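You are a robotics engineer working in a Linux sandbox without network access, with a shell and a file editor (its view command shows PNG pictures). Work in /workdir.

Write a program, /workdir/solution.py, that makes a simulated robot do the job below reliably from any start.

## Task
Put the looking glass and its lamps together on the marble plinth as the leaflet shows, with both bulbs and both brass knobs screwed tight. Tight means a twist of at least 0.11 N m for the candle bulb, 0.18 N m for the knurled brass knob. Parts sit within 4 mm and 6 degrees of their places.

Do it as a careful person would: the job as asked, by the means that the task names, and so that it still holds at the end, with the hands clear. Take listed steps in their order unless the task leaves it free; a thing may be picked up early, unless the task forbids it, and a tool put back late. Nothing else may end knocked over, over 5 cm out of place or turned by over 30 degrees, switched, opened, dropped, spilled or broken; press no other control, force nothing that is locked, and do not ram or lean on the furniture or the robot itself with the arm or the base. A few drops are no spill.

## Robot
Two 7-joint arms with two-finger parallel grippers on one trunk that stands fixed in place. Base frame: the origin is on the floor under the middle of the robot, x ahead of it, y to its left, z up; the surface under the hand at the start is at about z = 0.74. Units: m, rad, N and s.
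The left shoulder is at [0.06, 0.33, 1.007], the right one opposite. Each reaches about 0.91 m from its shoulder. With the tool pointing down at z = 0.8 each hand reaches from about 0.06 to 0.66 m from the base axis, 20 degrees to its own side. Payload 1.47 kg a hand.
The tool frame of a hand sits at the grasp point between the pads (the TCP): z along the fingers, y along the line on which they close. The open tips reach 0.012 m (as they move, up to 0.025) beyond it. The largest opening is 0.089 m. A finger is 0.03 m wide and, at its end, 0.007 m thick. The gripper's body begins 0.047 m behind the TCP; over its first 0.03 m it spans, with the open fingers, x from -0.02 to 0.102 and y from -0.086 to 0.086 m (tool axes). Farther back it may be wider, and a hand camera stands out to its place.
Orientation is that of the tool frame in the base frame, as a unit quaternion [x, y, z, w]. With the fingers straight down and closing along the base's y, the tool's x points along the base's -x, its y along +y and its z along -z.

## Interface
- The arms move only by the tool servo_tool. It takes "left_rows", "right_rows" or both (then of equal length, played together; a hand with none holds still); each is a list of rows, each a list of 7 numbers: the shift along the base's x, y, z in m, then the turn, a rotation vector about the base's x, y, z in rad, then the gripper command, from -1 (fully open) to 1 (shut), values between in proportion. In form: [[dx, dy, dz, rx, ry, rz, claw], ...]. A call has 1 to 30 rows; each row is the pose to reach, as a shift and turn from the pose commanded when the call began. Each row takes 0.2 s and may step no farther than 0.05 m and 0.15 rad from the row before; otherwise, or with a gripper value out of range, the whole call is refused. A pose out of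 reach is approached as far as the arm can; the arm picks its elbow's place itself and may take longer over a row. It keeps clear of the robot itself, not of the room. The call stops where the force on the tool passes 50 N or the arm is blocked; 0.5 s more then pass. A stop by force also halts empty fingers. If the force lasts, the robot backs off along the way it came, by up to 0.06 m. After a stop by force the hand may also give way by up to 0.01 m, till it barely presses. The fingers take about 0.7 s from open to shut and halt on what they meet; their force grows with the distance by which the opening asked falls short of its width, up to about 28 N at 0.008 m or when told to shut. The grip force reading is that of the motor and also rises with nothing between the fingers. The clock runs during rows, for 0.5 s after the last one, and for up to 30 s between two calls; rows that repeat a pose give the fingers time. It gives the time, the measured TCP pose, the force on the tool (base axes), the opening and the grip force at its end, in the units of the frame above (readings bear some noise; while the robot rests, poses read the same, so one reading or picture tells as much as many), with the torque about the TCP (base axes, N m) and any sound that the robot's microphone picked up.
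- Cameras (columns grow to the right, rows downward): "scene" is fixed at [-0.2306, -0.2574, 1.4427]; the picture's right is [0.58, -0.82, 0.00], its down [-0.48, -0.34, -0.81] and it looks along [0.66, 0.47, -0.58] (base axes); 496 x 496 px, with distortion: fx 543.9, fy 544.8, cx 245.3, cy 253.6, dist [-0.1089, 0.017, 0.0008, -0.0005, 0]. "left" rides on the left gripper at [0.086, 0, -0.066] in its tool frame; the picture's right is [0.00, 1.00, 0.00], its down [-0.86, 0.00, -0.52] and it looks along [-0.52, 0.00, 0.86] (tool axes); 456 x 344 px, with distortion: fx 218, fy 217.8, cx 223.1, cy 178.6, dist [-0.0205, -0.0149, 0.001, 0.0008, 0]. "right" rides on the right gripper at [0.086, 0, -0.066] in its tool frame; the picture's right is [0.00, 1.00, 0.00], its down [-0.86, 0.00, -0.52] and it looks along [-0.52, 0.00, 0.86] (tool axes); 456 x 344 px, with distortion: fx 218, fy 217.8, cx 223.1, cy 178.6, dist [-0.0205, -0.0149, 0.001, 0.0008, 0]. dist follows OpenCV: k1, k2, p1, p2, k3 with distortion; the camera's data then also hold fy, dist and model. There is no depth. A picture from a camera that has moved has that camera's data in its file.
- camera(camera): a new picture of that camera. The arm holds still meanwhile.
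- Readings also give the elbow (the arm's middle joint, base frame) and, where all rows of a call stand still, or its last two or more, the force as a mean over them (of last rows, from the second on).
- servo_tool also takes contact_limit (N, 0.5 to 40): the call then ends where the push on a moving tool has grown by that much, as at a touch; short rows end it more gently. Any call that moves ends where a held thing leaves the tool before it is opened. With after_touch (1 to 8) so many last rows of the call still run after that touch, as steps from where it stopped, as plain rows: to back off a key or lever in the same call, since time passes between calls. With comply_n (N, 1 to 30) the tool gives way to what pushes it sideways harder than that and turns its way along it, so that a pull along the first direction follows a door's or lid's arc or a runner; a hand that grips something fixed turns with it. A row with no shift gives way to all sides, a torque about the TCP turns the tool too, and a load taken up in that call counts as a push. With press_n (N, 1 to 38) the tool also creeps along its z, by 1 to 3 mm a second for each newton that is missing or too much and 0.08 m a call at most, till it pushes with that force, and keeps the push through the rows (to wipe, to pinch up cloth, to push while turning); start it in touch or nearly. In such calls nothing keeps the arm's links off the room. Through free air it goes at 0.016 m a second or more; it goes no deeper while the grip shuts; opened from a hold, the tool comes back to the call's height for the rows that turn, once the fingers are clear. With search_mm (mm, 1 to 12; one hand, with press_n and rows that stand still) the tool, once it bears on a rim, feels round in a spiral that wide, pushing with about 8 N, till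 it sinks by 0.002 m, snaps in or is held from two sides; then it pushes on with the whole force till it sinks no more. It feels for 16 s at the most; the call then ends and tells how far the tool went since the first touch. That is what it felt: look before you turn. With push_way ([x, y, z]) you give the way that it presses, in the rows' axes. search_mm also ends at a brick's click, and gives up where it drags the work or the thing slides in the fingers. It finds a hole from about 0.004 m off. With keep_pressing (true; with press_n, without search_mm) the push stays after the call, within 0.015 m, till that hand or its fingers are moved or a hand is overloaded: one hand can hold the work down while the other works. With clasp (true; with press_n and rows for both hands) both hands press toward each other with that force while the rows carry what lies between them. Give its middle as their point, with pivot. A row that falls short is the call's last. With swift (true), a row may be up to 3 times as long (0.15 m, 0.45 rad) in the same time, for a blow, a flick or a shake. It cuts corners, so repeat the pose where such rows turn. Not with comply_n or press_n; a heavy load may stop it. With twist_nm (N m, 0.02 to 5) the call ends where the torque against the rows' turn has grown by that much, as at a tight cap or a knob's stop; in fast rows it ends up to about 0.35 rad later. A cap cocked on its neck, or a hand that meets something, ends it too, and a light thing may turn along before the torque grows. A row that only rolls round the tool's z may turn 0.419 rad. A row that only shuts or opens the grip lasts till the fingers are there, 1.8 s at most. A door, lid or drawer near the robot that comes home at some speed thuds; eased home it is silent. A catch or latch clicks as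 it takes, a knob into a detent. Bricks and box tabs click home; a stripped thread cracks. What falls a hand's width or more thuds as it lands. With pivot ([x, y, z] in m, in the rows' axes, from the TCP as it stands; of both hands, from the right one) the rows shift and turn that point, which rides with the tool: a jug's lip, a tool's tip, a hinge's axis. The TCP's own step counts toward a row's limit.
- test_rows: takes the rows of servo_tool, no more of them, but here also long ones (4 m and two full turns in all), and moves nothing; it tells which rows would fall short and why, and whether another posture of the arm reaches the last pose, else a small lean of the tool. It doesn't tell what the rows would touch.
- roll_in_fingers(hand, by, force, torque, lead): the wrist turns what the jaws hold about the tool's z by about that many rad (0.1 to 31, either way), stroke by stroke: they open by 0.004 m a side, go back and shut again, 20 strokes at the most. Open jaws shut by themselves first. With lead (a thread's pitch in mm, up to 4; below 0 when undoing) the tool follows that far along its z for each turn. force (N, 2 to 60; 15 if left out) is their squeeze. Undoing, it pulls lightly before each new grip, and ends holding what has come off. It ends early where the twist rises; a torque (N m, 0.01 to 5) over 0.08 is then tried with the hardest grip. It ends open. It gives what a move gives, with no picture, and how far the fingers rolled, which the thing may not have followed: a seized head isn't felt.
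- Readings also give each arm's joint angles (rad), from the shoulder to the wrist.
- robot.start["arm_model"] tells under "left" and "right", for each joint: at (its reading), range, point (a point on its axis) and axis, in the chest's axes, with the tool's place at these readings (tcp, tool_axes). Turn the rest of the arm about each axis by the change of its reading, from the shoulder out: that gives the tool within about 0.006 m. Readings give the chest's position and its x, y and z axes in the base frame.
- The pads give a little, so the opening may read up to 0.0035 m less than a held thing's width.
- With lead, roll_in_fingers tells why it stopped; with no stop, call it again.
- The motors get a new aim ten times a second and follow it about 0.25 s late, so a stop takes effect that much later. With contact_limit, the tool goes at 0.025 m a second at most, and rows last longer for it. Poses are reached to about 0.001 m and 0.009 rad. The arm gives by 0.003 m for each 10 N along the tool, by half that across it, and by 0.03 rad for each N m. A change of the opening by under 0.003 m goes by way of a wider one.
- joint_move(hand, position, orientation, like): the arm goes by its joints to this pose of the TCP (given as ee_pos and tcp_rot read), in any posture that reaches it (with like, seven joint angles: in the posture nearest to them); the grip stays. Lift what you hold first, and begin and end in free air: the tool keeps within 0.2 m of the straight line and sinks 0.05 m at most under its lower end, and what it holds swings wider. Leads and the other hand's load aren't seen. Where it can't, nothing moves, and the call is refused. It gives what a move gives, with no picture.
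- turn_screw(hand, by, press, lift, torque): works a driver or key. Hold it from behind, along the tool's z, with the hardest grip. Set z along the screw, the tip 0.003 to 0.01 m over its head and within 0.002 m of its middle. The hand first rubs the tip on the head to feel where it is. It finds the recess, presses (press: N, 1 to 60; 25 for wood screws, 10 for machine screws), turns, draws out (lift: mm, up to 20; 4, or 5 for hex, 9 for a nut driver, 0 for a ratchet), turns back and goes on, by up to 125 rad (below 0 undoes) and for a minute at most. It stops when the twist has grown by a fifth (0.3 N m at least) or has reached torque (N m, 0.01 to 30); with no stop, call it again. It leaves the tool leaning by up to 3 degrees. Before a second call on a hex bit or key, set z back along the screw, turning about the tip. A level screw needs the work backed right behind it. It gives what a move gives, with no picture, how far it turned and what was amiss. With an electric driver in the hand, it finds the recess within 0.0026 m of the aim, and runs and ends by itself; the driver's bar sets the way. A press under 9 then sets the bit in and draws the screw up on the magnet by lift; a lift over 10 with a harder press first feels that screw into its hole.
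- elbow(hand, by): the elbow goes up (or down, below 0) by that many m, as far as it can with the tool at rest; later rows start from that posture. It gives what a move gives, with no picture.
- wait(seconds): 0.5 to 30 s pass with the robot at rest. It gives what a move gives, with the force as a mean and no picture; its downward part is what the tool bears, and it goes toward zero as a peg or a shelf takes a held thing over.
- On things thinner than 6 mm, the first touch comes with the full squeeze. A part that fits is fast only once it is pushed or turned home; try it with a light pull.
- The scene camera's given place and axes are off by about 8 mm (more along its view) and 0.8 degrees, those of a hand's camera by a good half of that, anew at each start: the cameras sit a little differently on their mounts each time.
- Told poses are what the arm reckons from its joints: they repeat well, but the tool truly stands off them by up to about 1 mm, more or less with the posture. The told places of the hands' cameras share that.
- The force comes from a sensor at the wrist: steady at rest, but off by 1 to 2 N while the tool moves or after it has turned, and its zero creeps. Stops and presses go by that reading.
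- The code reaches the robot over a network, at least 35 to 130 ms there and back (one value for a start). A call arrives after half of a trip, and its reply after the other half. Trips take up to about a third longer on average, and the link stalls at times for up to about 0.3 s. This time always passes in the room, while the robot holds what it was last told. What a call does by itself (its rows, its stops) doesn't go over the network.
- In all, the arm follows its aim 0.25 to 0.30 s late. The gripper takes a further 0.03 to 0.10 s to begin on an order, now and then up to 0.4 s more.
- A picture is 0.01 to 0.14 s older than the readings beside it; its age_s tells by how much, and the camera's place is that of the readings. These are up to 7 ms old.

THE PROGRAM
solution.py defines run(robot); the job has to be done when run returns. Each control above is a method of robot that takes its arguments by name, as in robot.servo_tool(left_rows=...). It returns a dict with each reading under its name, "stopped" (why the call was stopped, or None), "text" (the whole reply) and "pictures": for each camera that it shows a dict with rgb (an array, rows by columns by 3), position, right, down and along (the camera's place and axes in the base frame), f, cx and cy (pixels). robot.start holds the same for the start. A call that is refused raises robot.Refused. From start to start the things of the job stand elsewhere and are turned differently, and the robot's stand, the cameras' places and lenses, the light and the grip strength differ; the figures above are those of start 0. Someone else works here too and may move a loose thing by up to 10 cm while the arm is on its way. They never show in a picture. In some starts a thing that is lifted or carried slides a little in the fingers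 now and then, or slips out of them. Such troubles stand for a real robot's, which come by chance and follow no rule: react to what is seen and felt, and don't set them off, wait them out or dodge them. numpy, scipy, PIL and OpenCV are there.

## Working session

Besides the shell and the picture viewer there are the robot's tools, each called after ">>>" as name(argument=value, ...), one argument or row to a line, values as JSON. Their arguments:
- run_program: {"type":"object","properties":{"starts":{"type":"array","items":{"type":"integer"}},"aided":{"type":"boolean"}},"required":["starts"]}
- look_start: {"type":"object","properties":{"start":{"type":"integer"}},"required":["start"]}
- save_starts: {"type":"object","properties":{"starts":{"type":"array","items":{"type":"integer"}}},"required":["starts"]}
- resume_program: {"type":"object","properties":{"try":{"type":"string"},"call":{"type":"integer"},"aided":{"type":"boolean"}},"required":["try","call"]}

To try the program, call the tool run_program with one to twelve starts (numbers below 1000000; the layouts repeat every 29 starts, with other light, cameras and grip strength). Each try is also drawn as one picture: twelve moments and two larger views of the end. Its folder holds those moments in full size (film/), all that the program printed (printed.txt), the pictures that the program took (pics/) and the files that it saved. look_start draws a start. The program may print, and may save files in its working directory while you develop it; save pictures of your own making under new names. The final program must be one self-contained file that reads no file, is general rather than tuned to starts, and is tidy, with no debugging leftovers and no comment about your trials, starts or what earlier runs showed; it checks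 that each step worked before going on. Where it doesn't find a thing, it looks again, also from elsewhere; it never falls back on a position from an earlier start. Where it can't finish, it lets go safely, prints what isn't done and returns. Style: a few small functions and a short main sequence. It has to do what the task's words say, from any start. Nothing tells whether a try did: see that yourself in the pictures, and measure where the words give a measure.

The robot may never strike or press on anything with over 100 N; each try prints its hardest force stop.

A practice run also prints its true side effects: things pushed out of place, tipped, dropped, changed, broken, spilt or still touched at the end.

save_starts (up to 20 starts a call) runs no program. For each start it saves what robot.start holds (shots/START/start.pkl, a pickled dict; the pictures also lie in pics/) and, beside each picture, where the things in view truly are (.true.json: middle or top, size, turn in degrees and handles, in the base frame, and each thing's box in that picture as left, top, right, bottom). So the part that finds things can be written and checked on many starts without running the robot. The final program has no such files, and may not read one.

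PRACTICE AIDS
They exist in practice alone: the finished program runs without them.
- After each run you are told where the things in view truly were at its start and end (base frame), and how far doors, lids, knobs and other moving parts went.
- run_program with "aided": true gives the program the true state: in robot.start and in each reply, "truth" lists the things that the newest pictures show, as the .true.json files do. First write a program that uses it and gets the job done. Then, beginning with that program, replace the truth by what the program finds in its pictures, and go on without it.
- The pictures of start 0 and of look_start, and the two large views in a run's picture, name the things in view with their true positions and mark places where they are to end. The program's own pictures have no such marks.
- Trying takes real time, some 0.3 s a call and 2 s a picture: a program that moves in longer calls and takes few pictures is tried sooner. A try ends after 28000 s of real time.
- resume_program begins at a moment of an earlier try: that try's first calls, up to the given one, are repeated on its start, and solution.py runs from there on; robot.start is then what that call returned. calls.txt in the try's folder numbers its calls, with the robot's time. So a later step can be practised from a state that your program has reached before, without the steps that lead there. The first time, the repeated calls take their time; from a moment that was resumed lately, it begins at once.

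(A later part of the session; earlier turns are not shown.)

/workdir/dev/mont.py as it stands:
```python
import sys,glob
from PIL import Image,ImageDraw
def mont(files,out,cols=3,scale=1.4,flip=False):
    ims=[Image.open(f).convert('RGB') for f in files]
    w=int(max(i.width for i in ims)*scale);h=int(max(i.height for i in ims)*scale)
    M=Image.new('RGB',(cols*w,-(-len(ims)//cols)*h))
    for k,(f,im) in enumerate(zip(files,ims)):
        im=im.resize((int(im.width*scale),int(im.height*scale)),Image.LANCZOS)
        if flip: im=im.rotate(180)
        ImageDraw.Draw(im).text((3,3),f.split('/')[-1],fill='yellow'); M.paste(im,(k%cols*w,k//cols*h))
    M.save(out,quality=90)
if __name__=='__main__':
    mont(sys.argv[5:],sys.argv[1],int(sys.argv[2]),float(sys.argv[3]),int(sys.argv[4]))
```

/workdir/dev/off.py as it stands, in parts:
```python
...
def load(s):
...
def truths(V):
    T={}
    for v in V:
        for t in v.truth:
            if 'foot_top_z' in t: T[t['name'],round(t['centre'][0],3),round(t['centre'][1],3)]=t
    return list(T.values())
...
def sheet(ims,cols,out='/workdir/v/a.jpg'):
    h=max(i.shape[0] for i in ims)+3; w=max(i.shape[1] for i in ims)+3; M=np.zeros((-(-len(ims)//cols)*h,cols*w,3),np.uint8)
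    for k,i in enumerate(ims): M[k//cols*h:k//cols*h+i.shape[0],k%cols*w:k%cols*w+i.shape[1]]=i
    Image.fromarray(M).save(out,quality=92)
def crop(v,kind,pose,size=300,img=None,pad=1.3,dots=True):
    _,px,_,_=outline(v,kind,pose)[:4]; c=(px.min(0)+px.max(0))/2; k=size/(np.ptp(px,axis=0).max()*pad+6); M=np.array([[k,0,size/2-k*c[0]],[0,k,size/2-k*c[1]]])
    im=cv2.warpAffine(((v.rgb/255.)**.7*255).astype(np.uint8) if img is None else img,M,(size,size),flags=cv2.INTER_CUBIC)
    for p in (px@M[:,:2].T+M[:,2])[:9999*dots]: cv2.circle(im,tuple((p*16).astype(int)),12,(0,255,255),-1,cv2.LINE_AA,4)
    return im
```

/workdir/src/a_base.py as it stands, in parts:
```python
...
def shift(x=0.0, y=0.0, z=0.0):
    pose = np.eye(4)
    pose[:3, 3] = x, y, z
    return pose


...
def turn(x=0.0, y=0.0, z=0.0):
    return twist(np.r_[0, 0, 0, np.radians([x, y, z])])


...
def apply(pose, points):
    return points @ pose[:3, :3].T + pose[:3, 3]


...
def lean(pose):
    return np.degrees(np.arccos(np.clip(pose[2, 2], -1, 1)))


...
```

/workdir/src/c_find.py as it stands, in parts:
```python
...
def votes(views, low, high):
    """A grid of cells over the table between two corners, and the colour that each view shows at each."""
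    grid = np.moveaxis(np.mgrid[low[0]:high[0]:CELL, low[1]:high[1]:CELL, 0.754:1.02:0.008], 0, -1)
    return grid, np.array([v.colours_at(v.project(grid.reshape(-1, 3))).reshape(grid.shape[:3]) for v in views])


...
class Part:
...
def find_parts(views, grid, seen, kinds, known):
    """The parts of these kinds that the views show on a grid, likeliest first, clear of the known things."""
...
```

```bash
cd /workdir && cat > dev/t10.py <<'E'
from off import *
KINDS=[BULB,SHADE,POST,PANE,RAIL,KNOB]
def mid(kind,pose):
    P=np.vstack(kind.pieces); return apply(pose,(P.min(0)+P.max(0))/2)
for s in map(int,sys.argv[1:]):
    A,V=load(s); p,M=pickle.load(open(f'/workdir/v/cal{s}.pkl','rb')); t0=time.time()
    for h in A: A[h].mount=M[h]
    C=[v for v in V if v.tag not in('survey','plinth')]; o={k.name:[] for k in KINDS}
    for key,G in itertools.groupby(C,key=lambda v:(v.tag,*v.tool[:2,3].round(1))):
        G=list(G); k=[k for k in KINDS if key[0].endswith(k.name)][0]; xy=G[0].tool[:2,3]
        if k is not POST: G=[v for v in C if norm(v.tool[:2,3]-xy)<.01]
        T=truths(G); g,sh=votes(G,xy-.14,xy+.14)
        F=find_parts(G,g,sh,[k],[Part(PLINTH,p)])
        for f in F:
            sc,pose=f.score,f.pose; c=mid(k,pose); t=min((t for t in T if t['name'].endswith(k.name)),key=lambda t:norm(t['centre']-c)); e=norm(t['centre']-c)*1000
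            o[k.name].append(f"{sc:.2f}:{e:.0f}mm,{lean(pose):.0f}/{t['tilt']}" if e<15 else f'({sc:.2f})')
        o[k.name].append(';')
    print(s,*[k+' '+' '.join(v) for k,v in o.items()],f'{time.time()-t0:.0f}s',flush=True)
E
cd dev; export OMP_NUM_THREADS=1 OPENBLAS_NUM_THREADS=1; (python t10.py 0 1 2 3 4 5 >/tmp/a & python t10.py 6 7 8 9 10 11 >/tmp/b; wait; cat /tmp/a /tmp/b)
cat > t11.py <<'E'
from off import *
for s in (1,2,4,5,8,11):
    A,V=load(s); o=[]
    for h in A:
        X=[]
        for v in V:
            if v.tag=='survey' and v.arm.side==h:
                l=np.log(cv2.GaussianBlur(v.rgb.astype(np.float32),(0,0),1)+4); t=l[...,::2]-l[...,1:2]-A[h].white
                m=cv2.erode((v.colours&WOOD>0).astype(np.uint8),np.ones((5,5)))>0; X.append(np.c_[t[m],l[m][:,1]])
        X=np.vstack(X); print(s,h,np.histogram(X[:,0],np.arange(.2,1,.05))[0]*100//len(X),np.median(X,0))
E
python t11.py
```

```text
0 bulb 0.79:0mm,0/0 ; 0.71:1mm,0/0 ; shade 0.73:1mm,0/0 0.64:1mm,0/0 ; 0.70:1mm,0/0 0.69:1mm,0/0 ; post 0.56:1mm,90/90 ; 0.87:0mm,90/90 0.62:1mm,90/90 ; pane (0.29) ; rail 0.76:0mm,0/0 ; knob 0.65:6mm,168/0 0.62:8mm,172/0 ; 0.66:1mm,0/0 0.66:1mm,0/0 ; 8s
1 bulb 0.68:0mm,0/0 ; 0.78:1mm,0/0 ; shade 0.67:1mm,0/0 ; 0.71:1mm,0/0 ; post 0.87:1mm,90/90 0.65:1mm,90/90 ; 0.88:2mm,90/90 0.76:2mm,90/90 ; pane 0.63:1mm,0/0 ; rail 0.64:0mm,0/0 (0.37) ; knob 0.78:1mm,62/73 0.51:5mm,61/0 ; 0.71:0mm,78/73 0.47:8mm,0/0 ; 7s
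2 bulb 0.74:0mm,0/0 ; 0.71:0mm,0/0 ; shade 0.71:1mm,0/0 0.66:1mm,0/0 ; 0.65:1mm,0/0 ; post 0.87:2mm,90/90 0.62:1mm,90/90 ; 0.87:1mm,90/90 0.73:1mm,90/90 ; pane 0.53:1mm,0/0 ; rail 0.79:0mm,0/0 (0.32) ; knob 0.59:7mm,166/0 ; 0.71:1mm,0/0 ; 7s
3 bulb 0.69:1mm,0/0 ; shade 0.73:0mm,89/90 ; 0.71:1mm,0/0 ; post 0.85:1mm,90/90 0.66:1mm,90/90 ; 0.83:1mm,90/90 0.73:1mm,90/90 ; pane 0.50:1mm,0/0 ; rail 0.69:0mm,0/0 ; knob 0.63:8mm,169/0 ; 0.66:1mm,0/0 0.53:1mm,0/0 ; 7s
4 bulb 0.79:1mm,0/0 0.72:0mm,0/0 ; 0.78:1mm,0/0 0.75:0mm,0/0 ; shade 0.76:1mm,0/0 0.73:1mm,0/0 ; 0.80:1mm,0/0 0.72:1mm,0/0 ; post 0.87:1mm,90/90 0.61:1mm,90/90 ; 0.73:1mm,90/90 0.69:1mm,90/90 ; pane 0.56:1mm,0/0 ; rail 0.77:0mm,0/0 (0.72) ; knob 0.59:8mm,172/0 ; 0.75:1mm,0/0 ; 7s
5 bulb 0.74:2mm,97/95 ; 0.63:1mm,0/0 ; shade 0.69:1mm,0/0 ; 0.62:1mm,0/0 ; post 0.87:2mm,90/90 0.57:2mm,90/90 ; 0.85:1mm,90/90 0.73:1mm,90/90 ; pane 0.46:1mm,0/0 ; rail 0.67:1mm,0/0 (0.62) ; knob 0.67:7mm,170/0 ; 0.69:1mm,0/0 ; 7s
6 bulb 0.74:1mm,75/78 ; 0.73:1mm,0/0 ; shade 0.81:1mm,89/90 ; 0.67:1mm,0/0 ; post 0.80:1mm,90/90 0.58:1mm,90/90 ; 0.69:2mm,90/90 0.62:1mm,90/90 ; pane 0.51:1mm,0/0 ; rail 0.81:0mm,0/0 ; knob 0.68:1mm,0/0 (0.26) ; 0.71:1mm,105/111 ; 8s
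7 bulb 0.71:0mm,0/0 ; 0.68:1mm,0/0 ; shade 0.72:1mm,0/0 ; 0.71:1mm,0/0 ; post 0.88:2mm,90/90 0.60:2mm,91/90 ; 0.84:0mm,90/90 0.72:1mm,90/90 ; pane 0.41:0mm,0/0 ; rail 0.68:1mm,0/0 ; knob 0.70:9mm,169/0 ; 0.65:1mm,0/0 ; 6s
8 bulb 0.71:0mm,0/0 0.62:1mm,0/0 ; 0.73:1mm,0/0 0.63:1mm,0/0 ; shade 0.77:1mm,0/0 0.65:1mm,0/0 ; 0.71:1mm,0/0 ; post 0.83:1mm,90/90 0.63:1mm,90/90 ; 0.86:1mm,90/90 0.67:1mm,90/90 ; pane 0.62:1mm,0/0 ; rail 0.75:0mm,0/0 ; knob 0.69:9mm,172/0 0.68:1mm,0/0 ; 0.79:8mm,176/0 0.70:8mm,169/0 ; 7s
9 bulb 0.72:1mm,0/0 0.69:1mm,0/0 (0.26) ; 0.72:1mm,0/0 ; shade 0.84:1mm,91/90 ; 0.76:1mm,0/0 ; 0.77:1mm,0/0 ; post 0.81:1mm,90/90 0.58:1mm,90/90 ; 0.74:2mm,90/90 0.69:2mm,90/90 ; pane (0.31) ; rail 0.68:0mm,0/0 ; knob 0.72:8mm,168/0 ; 0.74:1mm,0/0 ; 8s
10 bulb 0.74:0mm,0/0 ; 0.70:0mm,0/0 ; shade 0.72:1mm,0/0 0.59:1mm,0/0 ; 0.74:1mm,0/0 0.69:1mm,0/0 ; post 0.85:1mm,90/90 0.59:1mm,90/90 ; 0.82:1mm,90/90 0.71:1mm,90/90 ; pane 0.59:1mm,0/0 ; rail 0.83:0mm,0/0 (0.53) ; knob 0.61:8mm,170/0 ; 0.64:1mm,0/0 ; 6s
11 bulb 0.68:0mm,0/0 ; 0.67:0mm,0/0 ; shade 0.77:1mm,0/0 ; 0.73:1mm,0/0 ; post 0.86:2mm,90/90 0.62:1mm,90/90 ; 0.84:0mm,90/90 0.73:0mm,90/90 ; pane ; rail 0.75:0mm,0/0 (0.35) ; knob 0.73:9mm,172/0 0.67:4mm,160/0 ; 0.77:1mm,0/0 0.70:8mm,168/0 ; 6s
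1 left [ 2 10 34  6  0  4 12 13 10  3  0  0  0  0  0] [ 0.355 -0.294  3.985]
1 right [ 0  0  2  1  3 11 17 19 16 12  8  3  1  0  0] [ 0.581 -0.412  3.157]
2 left [ 3 10 26 11  0  1  7 13 12  8  3  0  0  0  0] [ 0.373 -0.316  3.704]
2 right [ 0  0  2  2  5 12 17 18 16 11  7  3  1  0  0] [ 0.576 -0.403  3.131]
4 left [ 1  8 29  8  0  5 12 11 11  6  2  0  0  0  0] [ 0.472 -0.287  3.399]
4 right [ 0  0  2  5 10 14 15 15 14 10  6  2  1  0  0] [ 0.554 -0.314  3.105]
5 left [ 0  7 24 14  1  4 10 13 12  7  2  0  0  0  0] [ 0.478 -0.305  3.31 ]
5 right [ 0  0  0  1  6 11 16 18 16 12  8  4  2  0  0] [ 0.587 -0.389  3.016]
8 left [ 1  9 31 12  1  3  9 11 10  6  2  0  0  0  0] [ 0.368 -0.285  3.826]
8 right [ 0  0  2  2  4 12 17 18 17 13  7  2  0  0  0] [ 0.579 -0.369  3.078]
11 left [ 0  8 25 16  1  1  7 11 10 10  5  1  0  0  0] [ 0.401 -0.323  3.333]
11 right [ 0  0  0  4  8 11 13 13 15 14 11  5  1  0  0] [ 0.592 -0.402  3.032]
```

```bash
cd /workdir && cat > dev/t12.py <<'E'
from off import *
ims=[]
for s in (0,9,11):
    A,V=load(s); p,M=pickle.load(open(f'/workdir/v/cal{s}.pkl','rb'))
    for h in A: A[h].mount=M[h]
    t=[t for t in truths(V) if t['name'].endswith('pane')][0]; print(t)
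    P=shift(*t['centre'][:2],.748)@turn(z=90)
    for v in [v for v in V if 'pane' in v.tag]+[V[0],V[5]]:
        ims.append(crop(v,PANE,P,380,pad=1.2))
sheet(ims,4)
print([t for t in V[3].truth if 'leaflet' in t['name'] or 'board' in t['name']])
E
cd dev; python t12.py
```

```text
{'name': 'two-sided mirror pane', 'centre': [0.535, 0.503, 0.823], 'size': [0.138, 0.006, 0.15], 'yaw': -90.0, 'tilt': 0, 'foot_top_z': [0.748, 0.898]}
{'name': 'two-sided mirror pane', 'centre': [0.535, 0.503, 0.823], 'size': [0.138, 0.006, 0.15], 'yaw': -90.0, 'tilt': 0, 'foot_top_z': [0.748, 0.898]}
{'name': 'two-sided mirror pane', 'centre': [0.585, 0.453, 0.823], 'size': [0.138, 0.006, 0.15], 'yaw': -90.0, 'tilt': 0, 'foot_top_z': [0.748, 0.898]}
[{'name': 'looking glass leaflet', 'centre': [0.785, 0.156, 0.873], 'size': [0.42, 0.193, 0.265], 'yaw': -102.0, 'tilt': 0, 'foot_top_z': [0.74, 1.005]}, {'name': 'green felt board', 'centre': [0.455, 0.168, 0.756], 'size': [0.78, 0.32, 0.033], 'yaw': -90.0, 'tilt': 0, 'foot_top_z': [0.74, 0.773]}]
```

View /workdir/v/a.jpg

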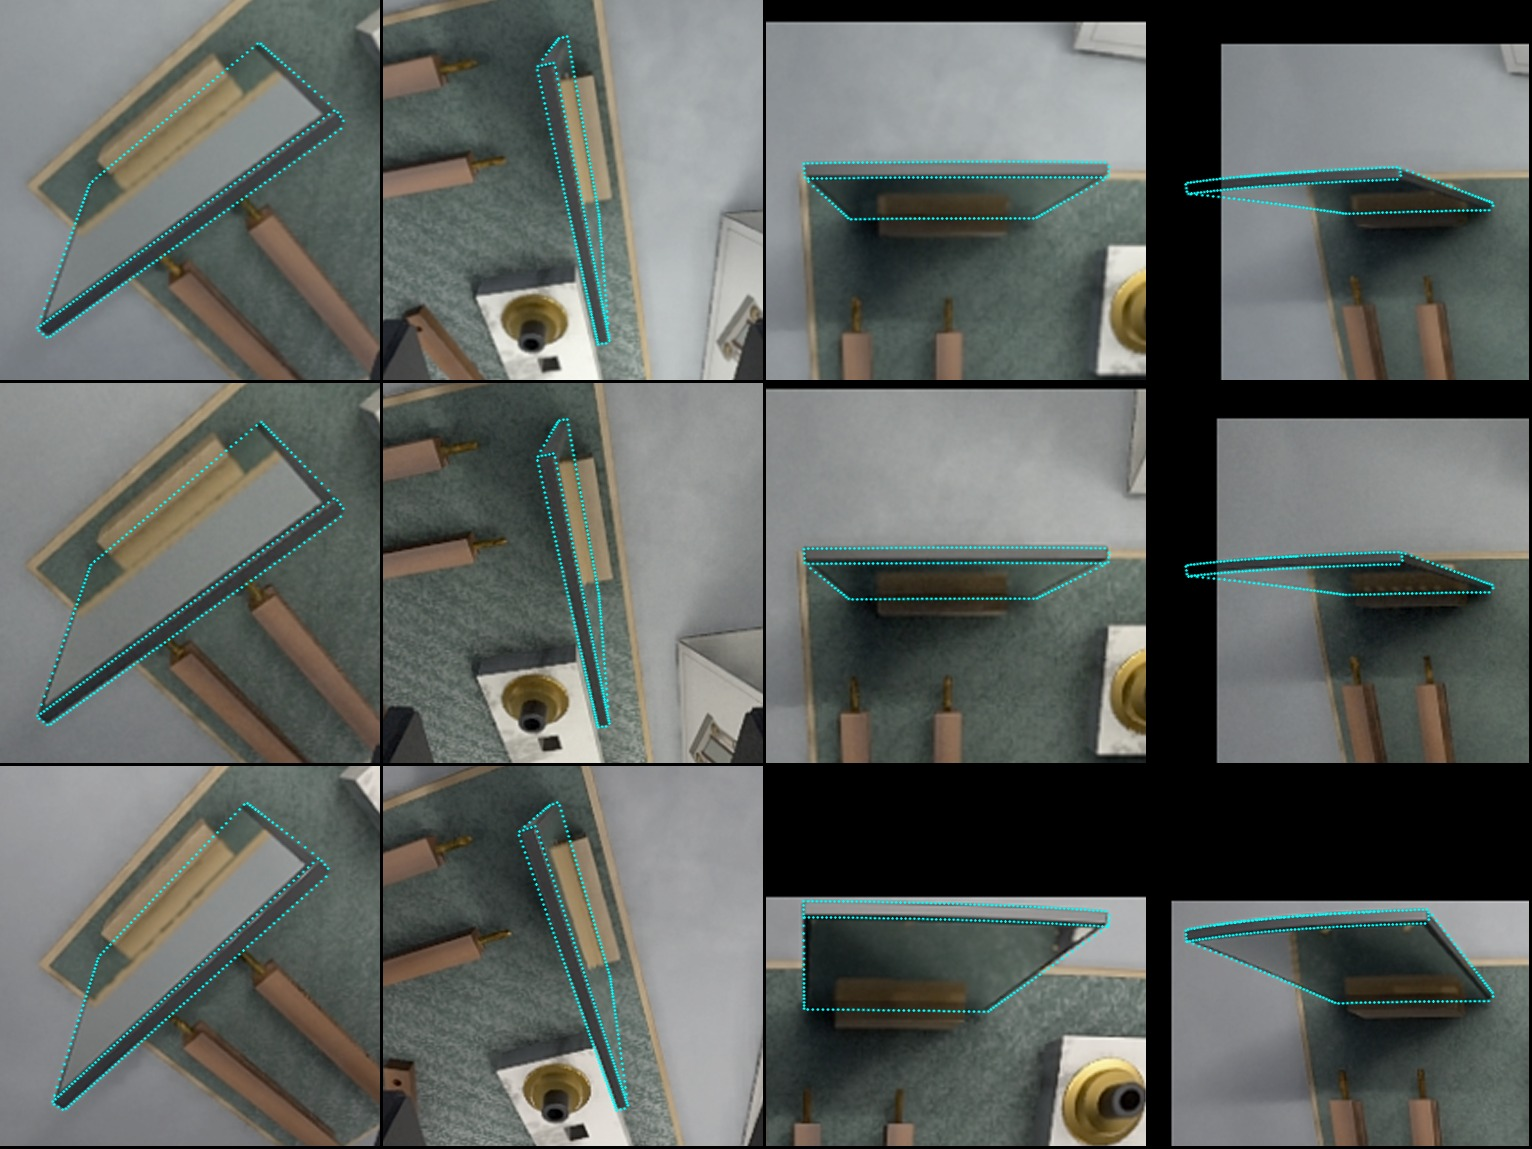

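```bash
cd /workdir && cat runs/0*/printed.txt runs/0*/log.txt runs/0*/calls.txt 2>/dev/null | grep -o "stopped in row[^]]*" | sed 's/[0-9.]\+/N/g' | cut -c1-330 | sort | uniq -c | sort -rn | head -8; grep -h -i "rolled" runs/007*/printed.txt runs/015*/log.txt | cut -c1-700 | head -6; head -5 runs/015_start0/calls.txt | cut -c1-200; python - <<'E'
import pickle,numpy as np
for s in range(0,29):
    d=pickle.load(open(f'/workdir/shots/{s}/start.pkl','rb'))
    print(s,np.round(d['left_ee_pos'],2),np.round(d['right_ee_pos'],2),np.round(d['left_elbow'],2),np.allclose(d['chest axes'],np.eye(3),atol=1e-3),end=' | ' if s%2==0 else '\n')
E
```

```text
      8 stopped in row N (left hand): the force on the tool changed by as much as w [
      6 stopped in row N (left hand): the force on the tool changed by as much as was asked; the commanded pose now lies on the row's line, as far along as the tool got
      4 stopped in row N (right hand): the force on the tool changed by as much as was asked; the commanded pose now lies on the row's line, as far along as the tool got ["stopped in row N (right hand): the force on the tool changed by as much as was asked; the commanded pose now lies on the row's line, as far along as the tool got"
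      1 stopped in row N (right hand): it sank and bears again, or is held from two sides; the commanded pose is now the measured one'
      1 stopped in row N (right hand): it sank and bears again, or is held from two sides; the commanded pose is now the measured one ['the right tool went since the first touch: [-N, -N, N
      1 stopped in row N (left hand): the force on the tool changed by as much as was asked; the commanded pose now lies on the row's line, as far along as the tool got ["stopped in row N (left hand): the force on the tool changed by as much as was asked; the commanded pose now lies on the row's line, as far along as the tool got"
      1 stopped in row N (left hand): the force on the tool changed by as much as  [
roll left t 539.0 p [0.4647, 0.1442, 0.983] F [-0.3, 0.5, 0.2] M [-0.09, -0.05, 0.0] w 0.0385 ff 0.1 q [ 0.2  -0.08  0.22  2.08  0.03  1.15  0.05] err [   0.3    0.8   -1.9   12.5    3.5 1090.3] the twist at the wrist rose to the torque asked for ['fingers rolled: 4.765', 'strokes: 5']
roll left t 551.1 p [0.4647, 0.1443, 0.9824] F [-0.9, 0.3, 0.1] M [-0.06, -0.13, 0.01] w 0.0385 ff 0.0 q [ 0.21 -0.08  0.21  2.08  0.03  1.15 -0.08] err [  0.3   0.9  -2.5  11.5   5.8 957.2] the twist at the wrist rose to the torque asked for ['fingers rolled: 0.035', 'strokes: 2']
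1 2.0 s servo_tool
2 5.5 s joint_move
3 8.4 s joint_move
4 10.4 s servo_tool
5 11.5 s servo_tool
0 [0.25 0.68 1.08] [ 0.46 -0.02  1.08] [0.09 0.29 1.3 ] True | 1 [0.43 0.17 1.  ] [ 0.36 -0.16  1.09] [0.05 0.36 1.3 ] True
2 [0.38 0.11 1.07] [ 0.41 -0.21  1.08] [0.05 0.38 1.3 ] True | 3 [0.43 0.25 1.09] [ 0.44 -0.15  1.01] [0.05 0.43 1.29] True
4 [0.37 0.12 1.09] [ 0.41 -0.2   1.06] [0.05 0.39 1.3 ] True | 5 [0.42 0.2  1.02] [ 0.37 -0.13  1.08] [0.03 0.37 1.3 ] True
6 [0.42 0.2  1.07] [ 0.44 -0.14  1.02] [0.02 0.37 1.3 ] True | 7 [0.41 0.22 1.02] [ 0.44 -0.13  1.01] [0.08 0.49 1.26] True
8 [0.43 0.16 1.05] [ 0.48 -0.24  1.01] [0.05 0.35 1.3 ] True | 9 [0.39 0.26 1.08] [ 0.37 -0.12  1.08] [-0.01  0.4   1.29] True
10 [0.38 0.11 1.06] [ 0.39 -0.25  1.06] [0.05 0.39 1.3 ] True | 11 [0.46 0.27 1.  ] [ 0.38 -0.11  1.07] [0.06 0.41 1.29] True
12 [0.44 0.16 1.02] [ 0.42 -0.18  1.07] [0.06 0.35 1.3 ] True | 13 [0.38 0.11 1.08] [ 0.41 -0.21  1.07] [0.05 0.39 1.3 ] True
14 [0.4  0.24 1.06] [ 0.45 -0.12  1.06] [0.07 0.51 1.25] True | 15 [0.46 0.28 1.03] [ 0.38 -0.11  1.07] [0.04 0.37 1.3 ] True
16 [0.46 0.21 1.08] [ 0.44 -0.15  1.01] [0.07 0.39 1.3 ] True | 17 [0.46 0.26 1.01] [ 0.44 -0.14  1.02] [0.05 0.36 1.3 ] True
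18 [0.38 0.26 1.11] [ 0.46 -0.07  1.  ] [-0.    0.42  1.28] True | 19 [0.43 0.17 1.04] [ 0.43 -0.16  1.02] [0.04 0.36 1.3 ] True
20 [0.42 0.2  1.04] [ 0.43 -0.16  1.02] [0.06 0.43 1.28] True | 21 [0.44 0.27 1.06] [ 0.44 -0.16  1.07] [0.05 0.45 1.28] True
22 [0.41 0.22 1.08] [ 0.42 -0.19  1.04] [0.01 0.38 1.3 ] True | 23 [0.42 0.19 1.05] [ 0.37 -0.14  1.09] [0.04 0.37 1.3 ] True
24 [0.43 0.16 1.04] [ 0.42 -0.2   1.06] [0.05 0.35 1.3 ] True | 25 [0.42 0.19 1.08] [ 0.43 -0.17  1.  ] [0.03 0.37 1.3 ] True
26 [0.48 0.23 1.  ] [ 0.43 -0.16  1.05] [0.11 0.44 1.28] True | 27 [0.37 0.12 1.09] [ 0.42 -0.19  1.05] [0.04 0.4  1.3 ] True
28 [0.52 0.33 1.04] [ 0.38 -0.1   1.09] [0.1  0.44 1.28] True | 
```

```bash
cd /workdir && ls runs/019_start3 runs/019_start3/pics runs/020_start3/pics runs/017_start3/film | head -60; tail -25 solution.py
```

```text
runs/017_start3/film:
00_0s.png
01_12s.png
02_34s.png
03_46s.png
04_59s.png
05_80s.png
06_93s.png
07_111s.png
08_125s.png
09_143s.png
10_171s.png
11_186s.png

runs/019_start3:
calls.txt
film
film.png
log.txt
pics
printed.txt
solution.py
survey.pkl

runs/019_start3/pics:
005_right.json
005_right.png
007_right.json
007_right.png
009_right.json
009_right.png

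runs/020_start3/pics:
005_right.json
005_right.png
007_right.json
007_right.png
010_right.json
010_right.png
012_right.json
012_right.png
        s.call('servo_tool',**{s.h+'_rows':[[0.]*6+[s.claw]]*n},**kw)
    def grip(s,w):
        s.claw=float(np.clip(1-2*w/0.0889,-1,1)); s.still()
    def shot(s): return s.r.camera(camera=s.h)
def up(T,d): return pose([0,0,d])@T
def quiet():
    import sys; sys.stdout=open('log.txt','w',buffering=1)
def P(p,yaw=0,tilt=0): return pose(p,rot('z',yaw)@rot('y',-tilt)@NAT)
LOG=[]
def snap(a,tag=''):
    c=a.shot(); LOG.append(dict(tag=tag,hand=a.h,pic=c['pictures'][a.h],T=a.T,q=a.q,w=a.last[a.h+'_gripper_width'],truth=c.get('truth')))
    pickle.dump(dict(log=LOG),open('survey.pkl','wb')); return c.get('truth')
def true(a,name,near):
    T=[t for t in snap(a,name) if name in t['name']]
    t=min(T,key=lambda t:np.linalg.norm(np.array(t['centre'][:2])-near[:2])); print('  truth',t); return t
def pick(a,name,near,dz,yaw,w):
    a.go(P([*near,0.98],yaw)); a.go(P([*near,0.92],yaw)); t=true(a,name,near); xy=t['centre'][:2]; z=t['foot_top_z'][0]+dz
    a.grip(w); a.go(P([*xy,0.92],yaw),P([*xy,z+0.02],yaw)); a.go(P([*xy,z],yaw),step=0.01); a.grip(0); a.say('picked'); a.go(P([*xy,z+0.13],yaw)); a.say('lifted')
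def run(robot):
    quiet()
    L,R=Arm(robot,'left'),Arm(robot,'right')
    L.jump(P([.62,.3,.96],0))
    for p,yaw,t in (([.6,-.08,1.1],115,65),([.35,.02,1.15],100,65),([.4,-.05,1.4],110,50),([.45,.1,1.25],125,65)):
        try: R.jump(pose(p,rot('z',yaw)@rot('y',-t)@NAT@rot('z',180))); R.say(); snap(R)
        except robot.Refused as e: print(e)
```

```bash
cd /workdir && python dev/mont.py v/a.jpg 2 1.2 0 runs/020_start3/pics/*.png; for f in runs/020_start3/pics/*.json; do python -c "
import json,sys,numpy as np
d=json.load(open('$f')); print({k:np.round(v,3).tolist() for k,v in d.items() if k in('position','right','down','along')})"; done
```

```text
{'position': [0.64, -0.168, 1.051], 'right': [-0.905, -0.425, 0.001], 'down': [0.045, -0.093, 0.995], 'along': [-0.423, 0.9, 0.103]}
{'position': [0.366, -0.076, 1.1], 'right': [-0.985, -0.175, 0.001], 'down': [0.019, -0.105, 0.994], 'along': [-0.174, 0.979, 0.106]}
{'position': [0.436, -0.151, 1.377], 'right': [-0.94, -0.342, 0.002], 'down': [-0.05, 0.145, 0.988], 'along': [-0.339, 0.928, -0.153]}
{'position': [0.504, 0.02, 1.2], 'right': [-0.819, -0.573, 0.001], 'down': [0.062, -0.087, 0.994], 'along': [-0.57, 0.815, 0.107]}
```

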